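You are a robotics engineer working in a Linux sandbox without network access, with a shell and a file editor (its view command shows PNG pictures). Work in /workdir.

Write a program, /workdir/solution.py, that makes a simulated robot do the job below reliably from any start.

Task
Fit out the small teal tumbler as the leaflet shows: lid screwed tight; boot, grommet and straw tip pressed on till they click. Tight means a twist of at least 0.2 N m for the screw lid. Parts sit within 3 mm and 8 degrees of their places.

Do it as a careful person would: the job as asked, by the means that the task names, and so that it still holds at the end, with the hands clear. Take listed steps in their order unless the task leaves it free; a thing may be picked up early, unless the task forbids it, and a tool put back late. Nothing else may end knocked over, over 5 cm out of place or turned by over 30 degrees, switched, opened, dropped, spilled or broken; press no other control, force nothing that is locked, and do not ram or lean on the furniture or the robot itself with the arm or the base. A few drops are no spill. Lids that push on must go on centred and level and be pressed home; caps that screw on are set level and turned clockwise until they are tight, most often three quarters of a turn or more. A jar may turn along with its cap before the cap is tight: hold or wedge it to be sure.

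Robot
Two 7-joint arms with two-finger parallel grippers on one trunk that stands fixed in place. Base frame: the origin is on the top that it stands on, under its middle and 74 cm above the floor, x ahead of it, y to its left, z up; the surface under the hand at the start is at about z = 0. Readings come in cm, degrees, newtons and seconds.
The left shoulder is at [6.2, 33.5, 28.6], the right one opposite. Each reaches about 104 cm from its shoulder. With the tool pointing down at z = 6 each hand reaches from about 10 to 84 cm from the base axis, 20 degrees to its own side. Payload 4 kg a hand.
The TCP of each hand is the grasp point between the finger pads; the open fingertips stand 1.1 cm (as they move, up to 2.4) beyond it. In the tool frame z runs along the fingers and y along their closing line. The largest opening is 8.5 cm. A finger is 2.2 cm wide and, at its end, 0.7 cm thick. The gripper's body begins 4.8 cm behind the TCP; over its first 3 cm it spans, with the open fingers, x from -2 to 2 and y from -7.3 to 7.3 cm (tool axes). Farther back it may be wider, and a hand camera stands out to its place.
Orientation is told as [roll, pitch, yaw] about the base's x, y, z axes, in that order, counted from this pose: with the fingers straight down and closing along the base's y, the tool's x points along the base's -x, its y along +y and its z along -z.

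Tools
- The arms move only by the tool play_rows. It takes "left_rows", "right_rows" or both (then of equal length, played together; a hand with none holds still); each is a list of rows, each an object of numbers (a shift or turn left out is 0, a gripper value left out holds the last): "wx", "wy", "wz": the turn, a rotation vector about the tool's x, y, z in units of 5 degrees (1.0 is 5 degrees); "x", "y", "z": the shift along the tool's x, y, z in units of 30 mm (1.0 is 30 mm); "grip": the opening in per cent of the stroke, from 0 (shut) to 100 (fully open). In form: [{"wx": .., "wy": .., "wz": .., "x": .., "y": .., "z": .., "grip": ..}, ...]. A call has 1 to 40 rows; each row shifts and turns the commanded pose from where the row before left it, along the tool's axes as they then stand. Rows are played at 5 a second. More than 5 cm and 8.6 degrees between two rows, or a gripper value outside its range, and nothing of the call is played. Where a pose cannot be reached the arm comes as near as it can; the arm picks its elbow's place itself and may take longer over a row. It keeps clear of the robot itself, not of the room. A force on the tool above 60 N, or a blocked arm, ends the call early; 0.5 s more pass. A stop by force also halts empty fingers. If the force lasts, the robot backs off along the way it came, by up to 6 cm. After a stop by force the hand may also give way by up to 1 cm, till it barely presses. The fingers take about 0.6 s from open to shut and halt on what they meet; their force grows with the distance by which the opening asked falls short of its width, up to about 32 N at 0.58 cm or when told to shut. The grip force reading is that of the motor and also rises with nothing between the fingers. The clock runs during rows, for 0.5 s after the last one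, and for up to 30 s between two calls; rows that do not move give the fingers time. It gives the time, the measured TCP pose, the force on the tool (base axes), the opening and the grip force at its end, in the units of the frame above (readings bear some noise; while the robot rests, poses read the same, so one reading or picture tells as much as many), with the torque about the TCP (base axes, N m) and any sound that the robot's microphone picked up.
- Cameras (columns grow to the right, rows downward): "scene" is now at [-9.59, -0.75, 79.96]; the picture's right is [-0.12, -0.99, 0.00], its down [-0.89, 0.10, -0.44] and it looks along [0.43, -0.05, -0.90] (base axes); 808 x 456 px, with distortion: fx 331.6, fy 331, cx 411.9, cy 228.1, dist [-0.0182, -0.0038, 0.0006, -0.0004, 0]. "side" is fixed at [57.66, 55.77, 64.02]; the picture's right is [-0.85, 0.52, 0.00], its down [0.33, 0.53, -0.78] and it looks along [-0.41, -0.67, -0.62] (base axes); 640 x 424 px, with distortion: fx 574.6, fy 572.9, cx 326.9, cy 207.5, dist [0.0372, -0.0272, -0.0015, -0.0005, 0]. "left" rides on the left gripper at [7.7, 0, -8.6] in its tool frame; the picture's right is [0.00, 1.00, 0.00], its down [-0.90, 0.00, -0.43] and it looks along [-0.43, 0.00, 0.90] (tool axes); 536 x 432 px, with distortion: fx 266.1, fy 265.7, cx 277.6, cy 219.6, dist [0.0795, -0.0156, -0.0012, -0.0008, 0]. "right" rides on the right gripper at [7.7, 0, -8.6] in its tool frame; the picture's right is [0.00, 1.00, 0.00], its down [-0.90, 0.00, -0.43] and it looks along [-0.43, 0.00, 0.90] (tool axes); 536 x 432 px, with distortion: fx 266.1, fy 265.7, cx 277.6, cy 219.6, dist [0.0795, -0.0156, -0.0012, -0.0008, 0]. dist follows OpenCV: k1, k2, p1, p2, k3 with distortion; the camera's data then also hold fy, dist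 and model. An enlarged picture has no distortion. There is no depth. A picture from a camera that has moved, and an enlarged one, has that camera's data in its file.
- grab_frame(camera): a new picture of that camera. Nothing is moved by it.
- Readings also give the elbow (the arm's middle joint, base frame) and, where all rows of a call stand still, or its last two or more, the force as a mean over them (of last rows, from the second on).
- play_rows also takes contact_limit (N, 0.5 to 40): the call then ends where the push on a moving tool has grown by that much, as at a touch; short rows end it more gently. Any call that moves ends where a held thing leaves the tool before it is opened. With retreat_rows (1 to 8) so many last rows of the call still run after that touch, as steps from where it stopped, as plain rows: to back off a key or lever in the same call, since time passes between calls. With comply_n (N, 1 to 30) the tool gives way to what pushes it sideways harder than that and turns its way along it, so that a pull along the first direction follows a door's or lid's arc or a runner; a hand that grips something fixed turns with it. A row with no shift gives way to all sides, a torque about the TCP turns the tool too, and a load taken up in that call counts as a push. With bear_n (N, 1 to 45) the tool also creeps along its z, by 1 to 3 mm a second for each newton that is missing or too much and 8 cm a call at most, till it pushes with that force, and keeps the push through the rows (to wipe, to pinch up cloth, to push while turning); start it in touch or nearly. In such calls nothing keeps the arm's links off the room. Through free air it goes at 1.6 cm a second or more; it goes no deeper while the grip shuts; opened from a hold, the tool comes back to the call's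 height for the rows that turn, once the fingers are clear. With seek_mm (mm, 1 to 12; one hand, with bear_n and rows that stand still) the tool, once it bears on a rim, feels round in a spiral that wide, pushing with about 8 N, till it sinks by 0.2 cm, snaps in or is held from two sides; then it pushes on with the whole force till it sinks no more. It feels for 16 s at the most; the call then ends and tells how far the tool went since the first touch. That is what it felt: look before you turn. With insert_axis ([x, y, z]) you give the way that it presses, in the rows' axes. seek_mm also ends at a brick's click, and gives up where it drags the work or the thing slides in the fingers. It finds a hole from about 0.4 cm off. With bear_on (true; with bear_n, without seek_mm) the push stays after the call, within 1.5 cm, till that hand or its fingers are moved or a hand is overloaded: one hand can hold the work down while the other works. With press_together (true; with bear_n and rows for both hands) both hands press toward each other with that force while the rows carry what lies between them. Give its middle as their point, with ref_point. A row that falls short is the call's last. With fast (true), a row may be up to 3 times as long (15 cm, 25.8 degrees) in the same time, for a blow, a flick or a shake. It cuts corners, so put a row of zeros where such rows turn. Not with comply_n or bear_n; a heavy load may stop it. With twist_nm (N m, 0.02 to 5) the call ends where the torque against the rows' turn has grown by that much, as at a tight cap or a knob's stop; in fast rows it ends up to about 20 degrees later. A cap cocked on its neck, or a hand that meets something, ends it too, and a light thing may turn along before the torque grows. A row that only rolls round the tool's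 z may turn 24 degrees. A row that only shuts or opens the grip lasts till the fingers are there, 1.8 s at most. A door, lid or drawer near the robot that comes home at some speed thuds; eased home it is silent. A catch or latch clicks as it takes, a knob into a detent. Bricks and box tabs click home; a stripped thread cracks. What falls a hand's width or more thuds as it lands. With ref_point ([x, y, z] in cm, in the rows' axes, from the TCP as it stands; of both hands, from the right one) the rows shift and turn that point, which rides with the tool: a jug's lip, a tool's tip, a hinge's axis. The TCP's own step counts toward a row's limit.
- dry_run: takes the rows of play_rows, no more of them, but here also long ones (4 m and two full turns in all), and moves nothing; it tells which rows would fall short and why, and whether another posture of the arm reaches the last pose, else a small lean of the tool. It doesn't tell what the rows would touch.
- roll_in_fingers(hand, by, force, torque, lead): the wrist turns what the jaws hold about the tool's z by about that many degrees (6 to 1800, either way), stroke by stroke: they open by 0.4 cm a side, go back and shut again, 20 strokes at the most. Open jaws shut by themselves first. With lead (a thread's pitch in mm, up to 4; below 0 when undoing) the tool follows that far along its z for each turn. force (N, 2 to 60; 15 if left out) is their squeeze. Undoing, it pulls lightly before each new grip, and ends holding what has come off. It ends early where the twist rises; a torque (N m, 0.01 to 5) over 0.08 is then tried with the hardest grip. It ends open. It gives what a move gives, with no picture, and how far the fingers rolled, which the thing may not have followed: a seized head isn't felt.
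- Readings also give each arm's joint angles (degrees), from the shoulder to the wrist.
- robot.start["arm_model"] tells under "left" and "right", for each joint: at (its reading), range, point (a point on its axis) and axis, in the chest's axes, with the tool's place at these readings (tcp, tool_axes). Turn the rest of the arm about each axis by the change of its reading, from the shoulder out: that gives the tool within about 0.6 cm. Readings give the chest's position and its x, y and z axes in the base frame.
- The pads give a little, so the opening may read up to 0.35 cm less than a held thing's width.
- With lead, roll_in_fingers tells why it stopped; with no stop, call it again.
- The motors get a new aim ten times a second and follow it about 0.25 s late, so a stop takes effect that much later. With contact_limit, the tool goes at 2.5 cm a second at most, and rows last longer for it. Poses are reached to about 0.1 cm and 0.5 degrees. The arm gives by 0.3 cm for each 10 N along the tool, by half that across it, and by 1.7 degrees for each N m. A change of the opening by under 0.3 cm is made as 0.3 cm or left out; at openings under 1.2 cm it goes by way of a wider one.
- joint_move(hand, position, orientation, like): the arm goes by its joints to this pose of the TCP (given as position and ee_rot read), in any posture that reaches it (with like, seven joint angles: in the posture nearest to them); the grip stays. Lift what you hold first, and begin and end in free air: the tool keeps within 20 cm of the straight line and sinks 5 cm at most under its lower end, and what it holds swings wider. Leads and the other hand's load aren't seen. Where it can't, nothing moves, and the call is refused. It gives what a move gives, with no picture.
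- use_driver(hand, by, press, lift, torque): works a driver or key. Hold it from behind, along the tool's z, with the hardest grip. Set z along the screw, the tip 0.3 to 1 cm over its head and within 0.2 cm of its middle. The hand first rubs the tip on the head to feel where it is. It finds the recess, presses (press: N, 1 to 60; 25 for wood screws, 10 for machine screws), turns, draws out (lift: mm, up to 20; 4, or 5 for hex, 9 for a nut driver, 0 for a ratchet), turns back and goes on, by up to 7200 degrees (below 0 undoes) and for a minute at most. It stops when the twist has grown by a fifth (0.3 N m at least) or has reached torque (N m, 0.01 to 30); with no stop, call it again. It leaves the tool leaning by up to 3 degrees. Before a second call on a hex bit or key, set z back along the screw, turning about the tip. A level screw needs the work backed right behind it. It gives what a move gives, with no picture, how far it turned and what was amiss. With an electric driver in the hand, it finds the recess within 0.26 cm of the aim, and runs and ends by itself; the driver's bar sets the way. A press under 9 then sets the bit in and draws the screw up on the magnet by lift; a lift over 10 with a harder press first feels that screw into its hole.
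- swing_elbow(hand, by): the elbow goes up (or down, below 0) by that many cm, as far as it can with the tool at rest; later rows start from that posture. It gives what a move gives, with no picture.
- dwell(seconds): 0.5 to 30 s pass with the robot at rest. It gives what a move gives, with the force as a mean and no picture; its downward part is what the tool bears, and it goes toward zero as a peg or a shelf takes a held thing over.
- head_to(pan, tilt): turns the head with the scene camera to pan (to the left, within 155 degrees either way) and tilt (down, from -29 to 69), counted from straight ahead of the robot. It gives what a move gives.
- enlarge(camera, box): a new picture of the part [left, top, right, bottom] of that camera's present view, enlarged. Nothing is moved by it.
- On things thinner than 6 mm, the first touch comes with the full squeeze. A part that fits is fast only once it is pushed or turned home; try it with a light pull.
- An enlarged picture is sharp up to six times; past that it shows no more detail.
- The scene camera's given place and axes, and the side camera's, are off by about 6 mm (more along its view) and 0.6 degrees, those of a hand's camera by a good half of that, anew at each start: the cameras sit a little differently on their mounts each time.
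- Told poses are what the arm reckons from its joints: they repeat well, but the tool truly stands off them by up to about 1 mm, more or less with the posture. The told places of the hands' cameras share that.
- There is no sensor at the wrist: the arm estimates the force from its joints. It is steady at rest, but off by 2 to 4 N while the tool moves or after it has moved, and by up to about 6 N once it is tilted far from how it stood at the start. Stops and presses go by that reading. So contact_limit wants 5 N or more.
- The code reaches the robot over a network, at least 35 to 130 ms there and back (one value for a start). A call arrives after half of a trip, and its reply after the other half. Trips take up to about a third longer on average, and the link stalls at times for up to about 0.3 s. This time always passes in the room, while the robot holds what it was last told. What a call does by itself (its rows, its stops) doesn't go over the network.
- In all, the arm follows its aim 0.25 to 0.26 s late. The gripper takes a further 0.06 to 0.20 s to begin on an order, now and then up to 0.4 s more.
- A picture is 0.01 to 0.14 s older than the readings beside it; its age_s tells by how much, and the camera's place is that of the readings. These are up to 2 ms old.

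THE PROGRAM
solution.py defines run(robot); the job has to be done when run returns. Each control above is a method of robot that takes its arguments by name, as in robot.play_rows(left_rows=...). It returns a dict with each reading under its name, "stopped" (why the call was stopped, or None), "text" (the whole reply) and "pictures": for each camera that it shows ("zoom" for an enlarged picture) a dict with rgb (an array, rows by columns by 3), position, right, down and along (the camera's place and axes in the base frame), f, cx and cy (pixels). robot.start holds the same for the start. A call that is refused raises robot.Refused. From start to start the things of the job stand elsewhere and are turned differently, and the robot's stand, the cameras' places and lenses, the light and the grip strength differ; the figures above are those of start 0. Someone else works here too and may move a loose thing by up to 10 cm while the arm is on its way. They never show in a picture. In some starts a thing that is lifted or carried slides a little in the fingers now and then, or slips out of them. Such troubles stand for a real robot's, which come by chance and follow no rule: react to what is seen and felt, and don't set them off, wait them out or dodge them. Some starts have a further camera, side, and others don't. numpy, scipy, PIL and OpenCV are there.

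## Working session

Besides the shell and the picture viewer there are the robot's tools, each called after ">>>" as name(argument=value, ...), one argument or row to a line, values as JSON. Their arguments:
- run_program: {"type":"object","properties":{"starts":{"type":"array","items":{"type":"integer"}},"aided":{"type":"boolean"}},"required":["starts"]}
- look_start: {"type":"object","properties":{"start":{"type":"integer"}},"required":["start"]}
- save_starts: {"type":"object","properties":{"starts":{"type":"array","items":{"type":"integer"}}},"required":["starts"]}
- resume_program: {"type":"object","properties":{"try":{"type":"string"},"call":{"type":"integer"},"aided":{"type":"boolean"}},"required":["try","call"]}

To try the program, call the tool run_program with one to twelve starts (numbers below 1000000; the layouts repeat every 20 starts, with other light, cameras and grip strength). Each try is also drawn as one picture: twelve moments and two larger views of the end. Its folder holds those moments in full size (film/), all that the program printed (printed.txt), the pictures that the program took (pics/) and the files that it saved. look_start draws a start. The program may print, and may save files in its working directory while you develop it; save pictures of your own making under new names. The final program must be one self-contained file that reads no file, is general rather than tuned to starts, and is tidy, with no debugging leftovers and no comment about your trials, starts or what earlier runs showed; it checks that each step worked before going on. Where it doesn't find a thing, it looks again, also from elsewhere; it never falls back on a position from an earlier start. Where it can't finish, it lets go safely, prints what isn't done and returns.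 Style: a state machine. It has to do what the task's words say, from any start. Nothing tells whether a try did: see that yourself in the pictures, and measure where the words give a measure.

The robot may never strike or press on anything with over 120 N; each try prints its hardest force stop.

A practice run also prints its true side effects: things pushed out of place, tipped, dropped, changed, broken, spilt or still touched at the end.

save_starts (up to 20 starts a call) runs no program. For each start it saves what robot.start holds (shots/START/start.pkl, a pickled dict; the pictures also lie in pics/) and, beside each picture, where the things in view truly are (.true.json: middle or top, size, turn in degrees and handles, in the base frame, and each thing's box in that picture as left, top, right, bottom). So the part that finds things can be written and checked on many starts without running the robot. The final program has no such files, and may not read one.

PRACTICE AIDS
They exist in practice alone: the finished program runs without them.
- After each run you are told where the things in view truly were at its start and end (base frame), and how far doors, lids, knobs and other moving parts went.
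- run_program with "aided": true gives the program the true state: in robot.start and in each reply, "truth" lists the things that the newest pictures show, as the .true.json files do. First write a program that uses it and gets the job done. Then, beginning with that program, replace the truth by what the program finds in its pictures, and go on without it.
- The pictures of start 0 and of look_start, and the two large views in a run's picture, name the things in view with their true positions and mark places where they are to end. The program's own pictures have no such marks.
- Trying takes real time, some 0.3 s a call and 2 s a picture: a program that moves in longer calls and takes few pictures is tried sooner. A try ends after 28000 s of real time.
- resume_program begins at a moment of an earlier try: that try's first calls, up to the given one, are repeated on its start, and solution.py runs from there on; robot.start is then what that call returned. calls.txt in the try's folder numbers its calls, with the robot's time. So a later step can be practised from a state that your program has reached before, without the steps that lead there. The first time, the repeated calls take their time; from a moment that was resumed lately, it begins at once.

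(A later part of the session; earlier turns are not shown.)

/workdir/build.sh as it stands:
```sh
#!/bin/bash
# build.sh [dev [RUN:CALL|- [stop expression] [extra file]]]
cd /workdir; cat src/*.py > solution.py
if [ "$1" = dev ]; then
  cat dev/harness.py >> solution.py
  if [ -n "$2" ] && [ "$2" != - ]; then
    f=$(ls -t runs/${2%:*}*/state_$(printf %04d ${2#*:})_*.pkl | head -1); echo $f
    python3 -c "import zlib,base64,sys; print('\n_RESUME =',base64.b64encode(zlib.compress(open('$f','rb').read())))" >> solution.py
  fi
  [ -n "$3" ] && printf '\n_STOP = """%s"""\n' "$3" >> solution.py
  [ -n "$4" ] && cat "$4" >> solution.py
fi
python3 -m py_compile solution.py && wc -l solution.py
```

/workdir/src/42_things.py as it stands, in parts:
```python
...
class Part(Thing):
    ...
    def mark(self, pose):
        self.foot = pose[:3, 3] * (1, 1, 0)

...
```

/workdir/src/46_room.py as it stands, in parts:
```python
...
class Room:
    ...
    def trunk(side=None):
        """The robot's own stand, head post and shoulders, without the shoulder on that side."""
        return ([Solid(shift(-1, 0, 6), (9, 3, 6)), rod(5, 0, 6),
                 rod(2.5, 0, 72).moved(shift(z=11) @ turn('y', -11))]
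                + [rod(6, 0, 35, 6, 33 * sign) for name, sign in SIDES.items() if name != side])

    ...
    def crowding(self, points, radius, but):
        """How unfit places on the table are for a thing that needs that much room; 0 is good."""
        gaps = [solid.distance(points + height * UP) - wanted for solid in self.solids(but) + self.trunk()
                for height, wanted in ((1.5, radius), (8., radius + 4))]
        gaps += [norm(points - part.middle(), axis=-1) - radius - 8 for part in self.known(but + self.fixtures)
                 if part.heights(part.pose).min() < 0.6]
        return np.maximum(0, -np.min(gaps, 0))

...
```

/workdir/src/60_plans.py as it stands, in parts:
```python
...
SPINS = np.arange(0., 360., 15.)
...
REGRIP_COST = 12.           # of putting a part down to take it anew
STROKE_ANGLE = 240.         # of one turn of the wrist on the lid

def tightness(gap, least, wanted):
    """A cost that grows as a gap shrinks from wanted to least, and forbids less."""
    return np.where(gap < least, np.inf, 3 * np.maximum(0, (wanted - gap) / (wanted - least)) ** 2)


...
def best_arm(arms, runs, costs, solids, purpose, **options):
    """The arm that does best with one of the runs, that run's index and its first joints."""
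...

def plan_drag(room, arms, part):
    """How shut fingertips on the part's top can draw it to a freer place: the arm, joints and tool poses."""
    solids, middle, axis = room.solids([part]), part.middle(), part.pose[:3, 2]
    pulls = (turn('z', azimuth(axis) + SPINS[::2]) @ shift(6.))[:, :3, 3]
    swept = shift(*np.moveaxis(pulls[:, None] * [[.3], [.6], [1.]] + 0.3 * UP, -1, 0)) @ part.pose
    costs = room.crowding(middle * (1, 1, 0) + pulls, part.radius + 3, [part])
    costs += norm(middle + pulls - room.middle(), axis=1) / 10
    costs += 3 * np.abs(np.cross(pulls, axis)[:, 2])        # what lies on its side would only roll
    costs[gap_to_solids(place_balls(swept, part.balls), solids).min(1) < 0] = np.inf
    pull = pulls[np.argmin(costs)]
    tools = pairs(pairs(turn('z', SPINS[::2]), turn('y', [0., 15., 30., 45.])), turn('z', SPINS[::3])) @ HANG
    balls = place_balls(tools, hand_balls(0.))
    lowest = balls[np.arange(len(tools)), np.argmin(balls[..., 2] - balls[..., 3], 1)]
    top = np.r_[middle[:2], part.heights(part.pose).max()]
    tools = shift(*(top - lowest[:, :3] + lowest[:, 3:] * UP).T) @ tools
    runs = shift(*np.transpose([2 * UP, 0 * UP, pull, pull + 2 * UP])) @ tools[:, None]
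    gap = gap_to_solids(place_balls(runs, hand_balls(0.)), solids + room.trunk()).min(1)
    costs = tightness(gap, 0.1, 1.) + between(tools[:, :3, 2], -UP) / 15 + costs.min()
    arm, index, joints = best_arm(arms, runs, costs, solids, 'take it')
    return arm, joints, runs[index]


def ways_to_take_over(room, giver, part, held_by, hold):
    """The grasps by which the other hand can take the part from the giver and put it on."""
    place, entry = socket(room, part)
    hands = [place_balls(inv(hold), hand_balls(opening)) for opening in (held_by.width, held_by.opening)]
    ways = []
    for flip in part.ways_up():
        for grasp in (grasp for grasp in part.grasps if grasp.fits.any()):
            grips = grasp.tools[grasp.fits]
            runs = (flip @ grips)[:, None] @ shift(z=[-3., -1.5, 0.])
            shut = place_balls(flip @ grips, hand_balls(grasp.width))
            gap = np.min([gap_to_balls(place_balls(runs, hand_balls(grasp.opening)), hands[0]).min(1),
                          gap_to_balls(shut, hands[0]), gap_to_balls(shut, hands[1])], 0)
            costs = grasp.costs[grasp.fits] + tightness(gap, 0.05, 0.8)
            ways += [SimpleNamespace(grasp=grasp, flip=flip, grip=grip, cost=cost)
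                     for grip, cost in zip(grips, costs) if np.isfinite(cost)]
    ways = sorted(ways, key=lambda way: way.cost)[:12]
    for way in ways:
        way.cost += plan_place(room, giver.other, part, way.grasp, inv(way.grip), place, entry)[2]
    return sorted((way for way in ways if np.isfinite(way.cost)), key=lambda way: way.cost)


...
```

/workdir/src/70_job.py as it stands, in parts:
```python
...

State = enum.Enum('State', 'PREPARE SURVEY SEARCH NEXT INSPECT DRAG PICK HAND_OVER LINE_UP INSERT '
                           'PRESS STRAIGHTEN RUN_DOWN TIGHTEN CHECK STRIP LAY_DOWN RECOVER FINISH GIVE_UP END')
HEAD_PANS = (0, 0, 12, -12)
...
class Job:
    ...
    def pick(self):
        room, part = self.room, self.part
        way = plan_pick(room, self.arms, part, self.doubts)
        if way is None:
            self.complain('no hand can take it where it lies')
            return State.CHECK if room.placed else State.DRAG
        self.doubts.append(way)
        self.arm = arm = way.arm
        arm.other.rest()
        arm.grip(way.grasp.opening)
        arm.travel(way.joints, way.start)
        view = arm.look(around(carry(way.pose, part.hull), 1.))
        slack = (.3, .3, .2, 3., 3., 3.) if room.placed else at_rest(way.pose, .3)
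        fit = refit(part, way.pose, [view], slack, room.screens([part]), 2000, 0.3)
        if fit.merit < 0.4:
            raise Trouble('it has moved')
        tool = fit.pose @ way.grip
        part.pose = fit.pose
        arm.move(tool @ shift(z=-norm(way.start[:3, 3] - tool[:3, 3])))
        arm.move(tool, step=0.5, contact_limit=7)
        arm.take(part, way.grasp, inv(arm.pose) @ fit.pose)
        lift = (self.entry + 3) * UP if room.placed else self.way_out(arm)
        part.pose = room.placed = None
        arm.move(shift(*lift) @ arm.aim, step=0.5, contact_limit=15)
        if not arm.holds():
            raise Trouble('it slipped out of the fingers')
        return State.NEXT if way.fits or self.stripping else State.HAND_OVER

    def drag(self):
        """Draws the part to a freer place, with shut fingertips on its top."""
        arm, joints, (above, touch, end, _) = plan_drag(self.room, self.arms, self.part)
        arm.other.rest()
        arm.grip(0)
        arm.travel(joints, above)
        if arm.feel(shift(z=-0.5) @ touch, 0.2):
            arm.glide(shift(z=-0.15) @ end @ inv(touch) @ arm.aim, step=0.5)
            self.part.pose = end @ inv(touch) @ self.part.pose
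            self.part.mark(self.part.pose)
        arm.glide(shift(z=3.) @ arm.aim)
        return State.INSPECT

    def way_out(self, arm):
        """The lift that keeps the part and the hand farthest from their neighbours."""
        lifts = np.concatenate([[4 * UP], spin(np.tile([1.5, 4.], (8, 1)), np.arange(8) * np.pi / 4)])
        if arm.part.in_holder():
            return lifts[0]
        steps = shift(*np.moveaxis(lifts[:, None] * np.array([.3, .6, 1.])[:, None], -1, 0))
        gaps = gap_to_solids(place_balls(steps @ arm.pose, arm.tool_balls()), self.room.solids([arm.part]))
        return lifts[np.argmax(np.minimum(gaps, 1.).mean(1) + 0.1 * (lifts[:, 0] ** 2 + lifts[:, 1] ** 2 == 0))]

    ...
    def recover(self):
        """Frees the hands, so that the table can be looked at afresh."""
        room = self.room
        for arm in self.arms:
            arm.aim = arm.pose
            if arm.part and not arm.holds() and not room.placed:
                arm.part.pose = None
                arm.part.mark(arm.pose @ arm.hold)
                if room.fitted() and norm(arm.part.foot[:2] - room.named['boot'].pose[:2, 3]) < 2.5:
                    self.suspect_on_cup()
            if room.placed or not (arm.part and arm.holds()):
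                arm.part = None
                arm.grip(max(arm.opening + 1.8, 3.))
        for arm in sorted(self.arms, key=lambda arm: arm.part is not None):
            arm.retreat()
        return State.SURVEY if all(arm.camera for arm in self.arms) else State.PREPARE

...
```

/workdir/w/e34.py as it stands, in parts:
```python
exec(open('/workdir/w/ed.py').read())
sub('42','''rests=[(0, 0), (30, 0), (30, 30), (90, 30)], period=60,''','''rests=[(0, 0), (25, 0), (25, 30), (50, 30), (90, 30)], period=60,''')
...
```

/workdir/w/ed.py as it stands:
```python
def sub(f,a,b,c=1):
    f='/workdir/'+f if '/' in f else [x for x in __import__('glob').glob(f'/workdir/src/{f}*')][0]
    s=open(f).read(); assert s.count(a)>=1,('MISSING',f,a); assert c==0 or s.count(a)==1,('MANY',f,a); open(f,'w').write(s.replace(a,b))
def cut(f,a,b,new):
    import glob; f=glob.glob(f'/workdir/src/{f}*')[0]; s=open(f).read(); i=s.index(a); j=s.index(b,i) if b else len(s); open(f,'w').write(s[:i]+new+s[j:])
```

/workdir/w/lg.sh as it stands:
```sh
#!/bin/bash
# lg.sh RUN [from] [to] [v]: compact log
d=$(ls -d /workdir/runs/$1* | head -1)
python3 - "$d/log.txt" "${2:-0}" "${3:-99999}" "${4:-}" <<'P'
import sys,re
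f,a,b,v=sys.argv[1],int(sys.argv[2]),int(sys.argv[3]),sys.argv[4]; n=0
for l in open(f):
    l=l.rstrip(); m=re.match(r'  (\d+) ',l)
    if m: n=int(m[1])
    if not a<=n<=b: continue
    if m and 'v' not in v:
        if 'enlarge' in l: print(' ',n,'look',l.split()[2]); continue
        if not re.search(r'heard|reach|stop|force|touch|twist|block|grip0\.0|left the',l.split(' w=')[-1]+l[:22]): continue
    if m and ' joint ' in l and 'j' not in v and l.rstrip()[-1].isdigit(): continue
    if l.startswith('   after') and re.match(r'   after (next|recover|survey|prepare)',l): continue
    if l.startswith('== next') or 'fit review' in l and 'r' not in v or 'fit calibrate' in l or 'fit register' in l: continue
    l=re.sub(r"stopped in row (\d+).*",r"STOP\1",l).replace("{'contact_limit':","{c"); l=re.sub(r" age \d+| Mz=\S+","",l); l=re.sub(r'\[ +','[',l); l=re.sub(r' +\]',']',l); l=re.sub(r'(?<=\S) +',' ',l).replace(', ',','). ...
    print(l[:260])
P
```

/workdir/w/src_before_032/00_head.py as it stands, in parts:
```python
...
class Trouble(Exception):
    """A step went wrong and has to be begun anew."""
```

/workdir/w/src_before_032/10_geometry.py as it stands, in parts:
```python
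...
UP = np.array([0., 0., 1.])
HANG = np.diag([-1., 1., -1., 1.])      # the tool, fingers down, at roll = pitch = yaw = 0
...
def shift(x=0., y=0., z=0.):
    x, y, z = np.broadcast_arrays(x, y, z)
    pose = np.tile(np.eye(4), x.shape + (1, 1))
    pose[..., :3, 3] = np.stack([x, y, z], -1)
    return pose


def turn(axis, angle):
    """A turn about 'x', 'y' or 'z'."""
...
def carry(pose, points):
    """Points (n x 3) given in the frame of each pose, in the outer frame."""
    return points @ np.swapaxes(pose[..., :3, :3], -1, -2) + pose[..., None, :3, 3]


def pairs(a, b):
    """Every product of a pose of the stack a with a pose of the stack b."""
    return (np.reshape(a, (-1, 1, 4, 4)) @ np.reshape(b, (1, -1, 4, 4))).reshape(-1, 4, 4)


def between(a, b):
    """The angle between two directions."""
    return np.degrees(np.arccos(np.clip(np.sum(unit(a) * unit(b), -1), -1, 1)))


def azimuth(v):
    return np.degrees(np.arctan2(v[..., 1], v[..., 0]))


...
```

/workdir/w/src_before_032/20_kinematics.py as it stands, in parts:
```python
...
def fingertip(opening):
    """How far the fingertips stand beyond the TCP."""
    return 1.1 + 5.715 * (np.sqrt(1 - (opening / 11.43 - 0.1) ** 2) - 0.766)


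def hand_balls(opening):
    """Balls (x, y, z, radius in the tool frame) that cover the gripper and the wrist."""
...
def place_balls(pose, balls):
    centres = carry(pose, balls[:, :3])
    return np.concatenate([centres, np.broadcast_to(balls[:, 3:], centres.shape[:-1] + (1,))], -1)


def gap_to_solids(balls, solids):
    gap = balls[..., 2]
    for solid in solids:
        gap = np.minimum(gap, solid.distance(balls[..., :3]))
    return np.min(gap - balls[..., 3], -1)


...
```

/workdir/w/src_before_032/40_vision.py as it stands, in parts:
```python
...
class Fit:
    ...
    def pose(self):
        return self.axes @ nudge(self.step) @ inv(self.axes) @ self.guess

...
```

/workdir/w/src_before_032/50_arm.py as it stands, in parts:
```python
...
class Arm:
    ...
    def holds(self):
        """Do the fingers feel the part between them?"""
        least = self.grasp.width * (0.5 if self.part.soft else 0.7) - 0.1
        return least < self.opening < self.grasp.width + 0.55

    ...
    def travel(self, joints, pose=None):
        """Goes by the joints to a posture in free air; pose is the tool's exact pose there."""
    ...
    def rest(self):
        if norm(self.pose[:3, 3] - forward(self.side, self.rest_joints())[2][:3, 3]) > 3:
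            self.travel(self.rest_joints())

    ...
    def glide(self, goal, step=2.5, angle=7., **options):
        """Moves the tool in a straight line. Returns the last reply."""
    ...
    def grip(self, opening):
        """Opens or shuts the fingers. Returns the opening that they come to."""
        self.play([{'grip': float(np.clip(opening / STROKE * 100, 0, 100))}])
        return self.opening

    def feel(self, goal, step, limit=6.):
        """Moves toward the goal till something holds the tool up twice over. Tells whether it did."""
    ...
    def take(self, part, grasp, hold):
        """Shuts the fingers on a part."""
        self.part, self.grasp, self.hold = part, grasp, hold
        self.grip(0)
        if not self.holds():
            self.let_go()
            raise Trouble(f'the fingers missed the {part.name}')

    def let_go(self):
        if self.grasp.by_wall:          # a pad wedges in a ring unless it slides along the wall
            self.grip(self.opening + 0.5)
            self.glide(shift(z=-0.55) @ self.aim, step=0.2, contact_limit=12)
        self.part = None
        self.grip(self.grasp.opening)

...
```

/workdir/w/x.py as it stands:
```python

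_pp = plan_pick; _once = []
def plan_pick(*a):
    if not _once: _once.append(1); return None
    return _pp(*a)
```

View /workdir/w/m.png

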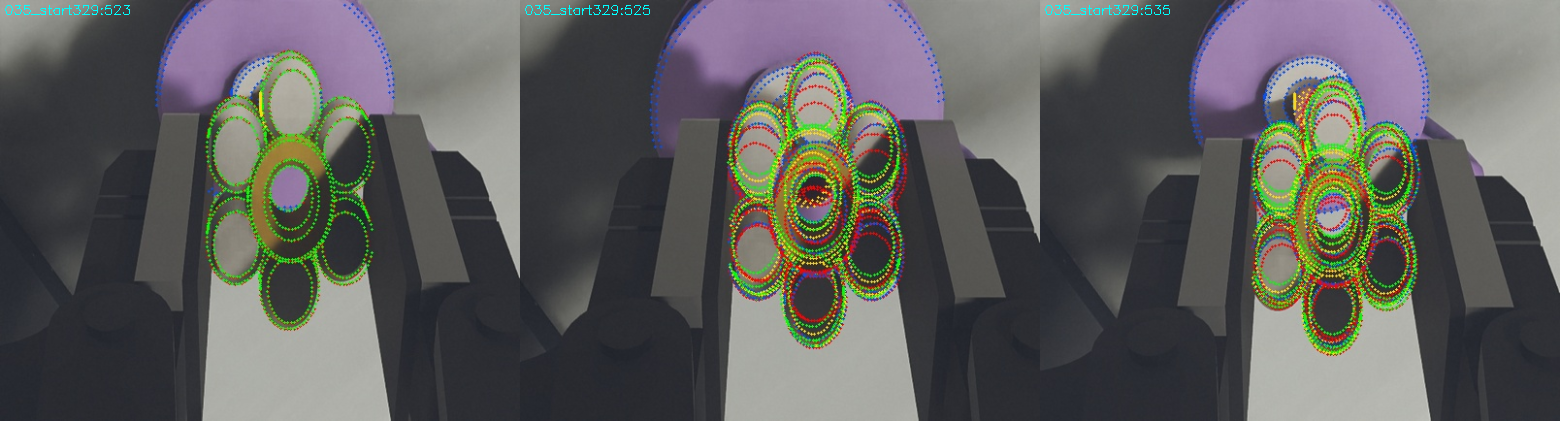

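```bash
cd /workdir; cat > w/e35.py <<'E'
exec(open('/workdir/w/ed.py').read())
cut('60','def plan_drag','def ways_to_take_over(','''def plan_sweep(room, arms, part):
    """How shut fingertips can sweep the part to a freer place: the arm, its joints and the tool's poses."""
    solids, middle, hull = room.solids([part]), part.middle(), carry(part.pose, part.hull)
    ways = (turn('z', azimuth(part.pose[:3, 2]) + SPINS[::2]) @ shift(1.))[:, :3, 3]
    ends = middle * (1, 1, 0) + SWEEP * ways
    costs = room.crowding(ends, part.radius + 3, [part]) + norm(ends - room.middle(), axis=1) / 10
    for share in (0.3, 0.6, 1.):
        swept = shift(*(share * SWEEP * ways + 0.3 * UP).T) @ part.pose
        costs[gap_to_solids(place_balls(swept, part.balls), solids) < 0] = np.inf
    tools = pairs(pairs(turn('z', SPINS[::3]), turn('y', [0., 20., 40.])), turn('z', SPINS[::3])) @ HANG
    balls = place_balls(tools, hand_balls(0.))
    tools = shift(z=hull[:, 2].min() + 0.2 - np.min(balls[..., 2] - balls[..., 3], 1)) @ tools
    tools[:, :2, 3] = middle[:2] - fingertip(0.) * tools[:, :2, 2]
    runs = []
    for way in ways:
        behind = np.min((hull - middle) @ way) - 1.8
        path = np.outer(behind + (SWEEP + 1) * np.array([0, 0, .5, 1, 1]), way) + np.outer([3, 0, 0, 0, 3], UP)
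        runs.append(shift(*path.T) @ tools[:, None])
    runs = np.concatenate(runs)
    costs = np.repeat(costs, len(tools)) + between(runs[:, 0, :3, 2], -UP) / 15
    costs += tightness(gap_to_solids(place_balls(runs, hand_balls(0.)), solids + room.trunk()).min(1), 0.05, 1.)
    arm, index, joints = best_arm(arms, runs, costs, solids, 'get at it')
    return arm, joints, runs[index]


''')
sub('60','''STROKE_ANGLE =''','''SWEEP = 6.                  # by which a part is pushed out of a corner
STROKE_ANGLE =''')
cut('70','    def drag(self','    def way_out(self','''    def sweep(self):
        """Pushes the part to a freer place with shut fingertips."""
        arm, joints, (above, behind, _, end, _) = plan_sweep(self.room, self.arms, self.part)
        arm.other.rest()
        arm.grip(0)
        arm.travel(joints, above)
        if not arm.feel(behind, 0.3):
            arm.feel(end, 0.4)
            self.part.pose = shift(*(arm.pose - behind)[:2, 3]) @ self.part.pose
            self.part.mark(self.part.pose)
        arm.glide(shift(z=3.) @ arm.aim)
        return State.INSPECT

''')
sub('70','State.DRAG','State.SWEEP'); sub('70','INSPECT DRAG PICK HAND_OVER LINE_UP INSERT \'\n                           \'PRESS','INSPECT SWEEP PICK HAND_OVER LINE_UP \'\n                           \'INSERT PRESS')
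sub('50','''        self.grip(0)
        if not self.holds():
            self.let_go()
            raise Trouble(f'the fingers missed the {part.name}')
''','''        if not self.squeeze():
            self.let_go()
            raise Trouble(f'the fingers missed the {part.name}')

    def squeeze(self):
        """Shuts the fingers and tells whether the part is there. Eases them if it is squashed out of round."""
        self.grip(0)
        if self.holds() and self.part.soft and self.opening < self.grasp.width - 0.5:
            self.grip(self.grasp.width * 0.94)
        return self.holds()
''')
sub('70','''            if arm.part and not arm.holds() and not room.placed:
''','''            if arm.part and not room.placed and not arm.squeeze():
''')
E
python3 w/e35.py;  ./build.sh dev 031_start329:489 "" w/x.py
```

```text
runs/031_start329/state_0489_pick.pkl
2561 solution.py
```

>>> resume_program(
  try="031_start329",
  call=489,
  aided=true,
)

```text
start 329: the program ran to its end; ended at 1079 s after 123 calls; force stops 0; side effects: none; picture: runs/036_start329/film.png
truly, at the start (base frame, cm): silicone boot middle [26.7, -0.7, 1.3], turned -74.0 degrees; ring handle middle [26.1, 17.6, 5.9], turned -97.0 degrees; seal ring middle [27.8, 27.4, 2.9], turned -97.0 degrees; drinking straw middle [35.9, -26.9, 9.1], turned -101.0 degrees; daisy topper middle [25.9, -20.5, 3.2], turned -101.0 degrees; small teal tumbler middle [37.3, 16.2, 4.6], turned -46.0 degrees; screw lid middle [40.2, -20.8, 2.8], turned 122.0 degrees; straw grommet middle [26.9, -15.1, 2.0], turned -101.0 degrees; straw tip middle [24.9, -25.9, 3.9], turned -101.0 degrees; tumbler leaflet middle [61.5, 12.9, 13.3], turned -92.0 degrees; lid parts board middle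 [31.8, -21.6, 1.7], turned -101.0 degrees; cup parts board middle [32.5, 20.5, 4.6], turned -97.0 degrees
truly, at the end (base frame, cm): silicone boot middle [27.1, -0.9, 1.3], turned -117.0 degrees; ring handle middle [25.7, -1.4, 8.4], turned -163.0 degrees; drinking straw middle [27.2, -0.9, 10.1], turned 102.0 degrees; daisy topper middle [27.1, -0.9, 15.3], turned -43.0 degrees; small teal tumbler middle [27.1, -0.9, 6.8], turned -178.0 degrees; screw lid middle [27.1, -0.9, 12.8], turned 80.0 degrees; straw grommet middle [27.1, -0.9, 14.0], turned -141.0 degrees; straw tip middle [27.2, -0.9, 19.4], turned -89.0 degrees
[489] daisy: no hand can take it where it lies
[505] daisy: it lies elsewhere
[612] The tumbler is fitted out.
cpu 30
```

```bash
cd /workdir; w/lg.sh 036_start329 489 545 v | cut -c1-190 | grep -v "fit settled\|fit refit" | head -70
```

```text
  490 l grip0.0 t=865.0 p=[30.45,9.14,7.92] r=[-13.0,-21.6,-102.6] F=[0.2,2.7,-1.2] w=0.0 T[28.3,6.9,0.6]/180 T[27.1,-0.8,6.8]/0
  494 l n12 t=874.0 p=[25.29,7.35,2.59] r=[20.2,-0.2,135.1] F=[-2.4,2.4,-0.1] w=0.0 T[28.3,6.9,0.6]/180 T[27.1,-0.8,6.8]/0 {c 6.0}
  495 l n19 t=878.4 p=[32.29,7.4,2.67] r=[20.2,-0.2,135.1] F=[-1.5,2.1,-1.7] w=0.0 {c 6.0}
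  496 l n3 t=879.5 p=[32.28,7.43,5.72] r=[20.0,0.0,135.1] F=[-0.5,1.8,-1.2] w=0.0
   after sweep cpu 1.7: daisy at [35.31 6.86 0.57] err [7.01 -0.04 -0.03] tilt 0.0/180
== inspect daisy [496]
  503 r grip8.5 t=895.0 p=[35.31,6.84,8.59] r=[-0.1,-0.2,-150.0] F=[0.1,0.3,-0.7] w=8.53
  504 enlarge right [127,91,403,313]
     fit look_for:daisy score 0.20 shown 1.00 step [-0.7 -0.76 0.89] [-0.03 0.05 -10.46]
     look_for 0.72 daisy at [32.44 4.24 0.67] err [4.14 -2.66 0.07] tilt 0.9/180
  505 enlarge right [242,225,331,297]
     fit look_for:daisy score 0.90 shown 1.00 step [-0.03 -0.04 -0.05] [0.16 -0.34 -12.16]
     look_for 0.90 daisy at [32.41 4.2 0.63] err [4.11 -2.7 0.03] tilt 0.5/180
!! daisy: it lies elsewhere
   after inspect cpu 8.8: daisy at [32.37 4.18 0.56] err [4.07 -2.72 -0.04] tilt 0.0/180
== inspect daisy [505]
  512 l grip8.5 t=920.5 p=[35.49,4.13,7.93] r=[13.1,21.5,32.7] F=[-0.3,1.1,-1.2] w=8.53
  513 enlarge left [121,109,407,339]
     fit look_for:daisy score 0.72 shown 1.00 step [0.14 0.05 -0.11] [0.07 0.02 -0.12]
     look_for 0.74 daisy at [32.52 4.22 0.57] err [4.22 -2.68 -0.03] tilt 7.1/180
  514 enlarge left [227,185,322,263]
     fit look_for:daisy score 0.93 shown 1.00 step [0. -0.03 0.04] [0.14 0.11 -0.12]
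     look_for 0.86 daisy at [32.53 4.19 0.6] err [4.23 -2.71 0.] tilt 0.3/180
   after inspect cpu 9.6: daisy at [32.53 4.2 0.56] err [4.23 -2.7 -0.04] tilt 0.0/180
== pick daisy [514]
  515 l grip5.1 t=930.9 p=[35.49,4.13,7.93] r=[13.1,21.5,32.7] F=[-0.3,1.1,-1.3] w=5.12
  517 enlarge left [189,180,367,323]
     fit pick:daisy score 0.83 shown 1.00 step [0. 0.01 0.] [0. -0. -0.03]
  518 l n2 t=933.9 p=[33.52,4.4,5.1] r=[0.0,20.2,13.8] F=[-1.1,0.9,0.1] w=5.12
  519 l n7 t=935.8 p=[32.73,4.22,2.94] r=[-0.2,20.6,13.6] F=[1.1,2.0,4.4] w=5.12 {c 7}
  520 l grip0.0 t=937.1 p=[32.74,4.23,2.97] r=[-0.2,20.1,13.5] F=[1.7,2.9,6.8] w=2.28 T[32.3,4.1,0.6]/179 T[27.1,-0.9,6.8]/0
  521 l grip3.3 t=938.5 p=[32.72,4.24,2.97] r=[-0.2,20.2,13.4] F=[0.3,1.7,1.1] w=3.32 T[32.3,4.1,0.6]/180 T[27.1,-0.9,6.8]/0
  522 l n10 t=941.1 p=[32.72,4.27,6.76] r=[-0.2,20.1,13.5] F=[-0.2,1.1,-0.4] w=3.36 T[32.3,4.2,4.4]/180 T[27.1,-0.9,6.8]/0 {c 15}
   after pick cpu 0.4: daisy at [32.54 4.27 4.38] err [0.24 0.07 -0.02] tilt 0.5/180
== line_up daisy [522]
  527 l n2 t=950.7 p=[27.27,-0.64,26.4] r=[-0.3,20.7,77.3] F=[-1.0,0.9,-0.1] w=3.36 T[27.2,-1.1,24.0]/179 T[27.1,-0.9,6.8]/0
  528 enlarge left [198,201,360,332]
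     fit see_hold score 0.78 shown 0.98 step [0.14 -0.08 0.01] [-0.36 0.75 0.03]
     fit see_hold score 0.80 shown 0.98 step [0.08 -0.08 0.12] [-0.46 -0.07 0.04]
     fit cup_shift score 0.79 shown 0.48 step [-0.02 0.08 0.] [-0.01 0. -0.]
     fit see_lean score 0.00 shown 0.00 step [0. 0. 0.] [0. 0. 0.]
     held daisy at [27.23 -0.99 24.06] err [0.03 0.11 0.06] tilt 0.9/179 | top straw at [27.13 -0.73 10.1] err [0.03 0.17 -0.] tilt 0.8/1
  529 l n3 t=952.2 p=[27.21,-0.56,23.07] r=[-0.6,19.7,77.6] F=[-1.6,1.9,0.1] w=3.36 T[27.2,-1.0,20.7]/179 T[27.1,-0.9,6.8]/0
  530 enlarge left [199,201,358,329]
     fit see_hold score 0.86 shown 0.97 step [-0.01 -0.03 0.01] [0.05 -0.18 0.06]
     fit see_hold score 0.84 shown 0.97 step [-0.04 -0.03 0.06] [0.04 -0.62 0.06]
     fit cup_shift score 0.82 shown 0.42 step [-0. -0. 0.] [-0.01 -0. -0.]
     fit see_lean score 0.42 shown 0.06 step [-0. 0. 0.] [-1.29 -0.02 0.]
     held daisy at [27.23 -0.87 20.71] err [0.03 0.13 0.01] tilt 0.4/179 | top straw at [27.13 -0.74 10.1] err [0.03 0.16 -0.] tilt 0.8/1
   after line_up cpu 1.1: daisy at [27.23 -0.87 20.71] err [0.03 0.13 0.01] tilt 0.4/179
== insert daisy [530]
  531 l n2 t=953.6 p=[27.13,-0.55,22.88] r=[-0.7,19.7,77.6] F=[-1.9,1.7,0.1] w=3.36 T[27.1,-1.0,20.5]/179 T[27.1,-0.9,6.8]/0
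  532 l n2 t=954.6 p=[27.19,-0.52,22.51] r=[-0.6,20.2,77.5] F=[-2.0,2.2,-0.4] w=3.36 T[27.2,-1.0,20.1]/180 T[27.1,-0.9,6.8]/0
  533 l n2 t=955.5 p=[27.21,-0.49,22.32] r=[-0.6,20.2,77.6] F=[-1.6,2.6,-1.2] w=3.36 T[27.1,-0.9,19.9]/180 T[27.1,-0.9,6.8]/0
  534 l n9 t=957.9 p=[27.17,-0.49,20.86] r=[-0.6,20.2,77.6] F=[-1.4,3.0,-1.2] w=3.51 T[27.1,-0.9,18.5]/180 T[27.1,-0.9,6.8]/0 {c 6.0}
  535 l n7 t=959.8 p=[27.16,-0.49,18.28] r=[-0.6,20.2,77.6] F=[-0.2,1.2,0.7] w=3.51 T[27.1,-0.9,15.9]/180 T[27.1,-0.9,6.8]/0 {c 6.0}
  536 l n7 t=961.5 p=[27.19,-0.5,17.65] r=[-0.6,20.2,77.6] F=[0.0,1.6,1.0] w=3.51 T[27.1,-0.9,15.3]/180 T[27.1,-0.9,6.8]/0 {c 6.0} STOP6
  537 l n4 t=962.6 p=[27.2,-0.5,17.65] r=[-0.6,20.2,77.6] F=[-0.4,1.4,1.3] w=3.51 T[27.1,-0.9,15.3]/180 T[27.1,-0.9,6.8]/0 {c 6.0} STOP3
  538 l grip5.1 t=963.6 p=[27.2,-0.5,17.64] r=[-0.6,20.2,77.6] F=[-0.4,1.2,0.5] w=5.17 T[27.1,-0.9,15.3]/180 T[27.1,-0.9,6.8]/0
  539 l n8 t=965.8 p=[27.14,-0.5,23.91] r=[-0.3,19.7,77.7] F=[-1.1,1.3,-1.5] w=5.17 T[27.1,-0.9,15.3]/180 T[27.1,-0.9,6.8]/0
   after insert cpu 0.0: daisy at [27.16 -0.77 15.25] err [0.06 0.13 -0.05] tilt 0.0/180
== check daisy [539]
  545 r grip8.5 t=979.8 p=[27.14,-0.74,24.04] r=[0.0,0.0,29.8] F=[0.4,-0.1,-0.5] w=8.53 T[27.1,-0.9,15.3]/180 T[27.1,-0.9,6.8]/0
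```

```bash
cd /workdir; ./build.sh dev
```

```text
2554 solution.py
```

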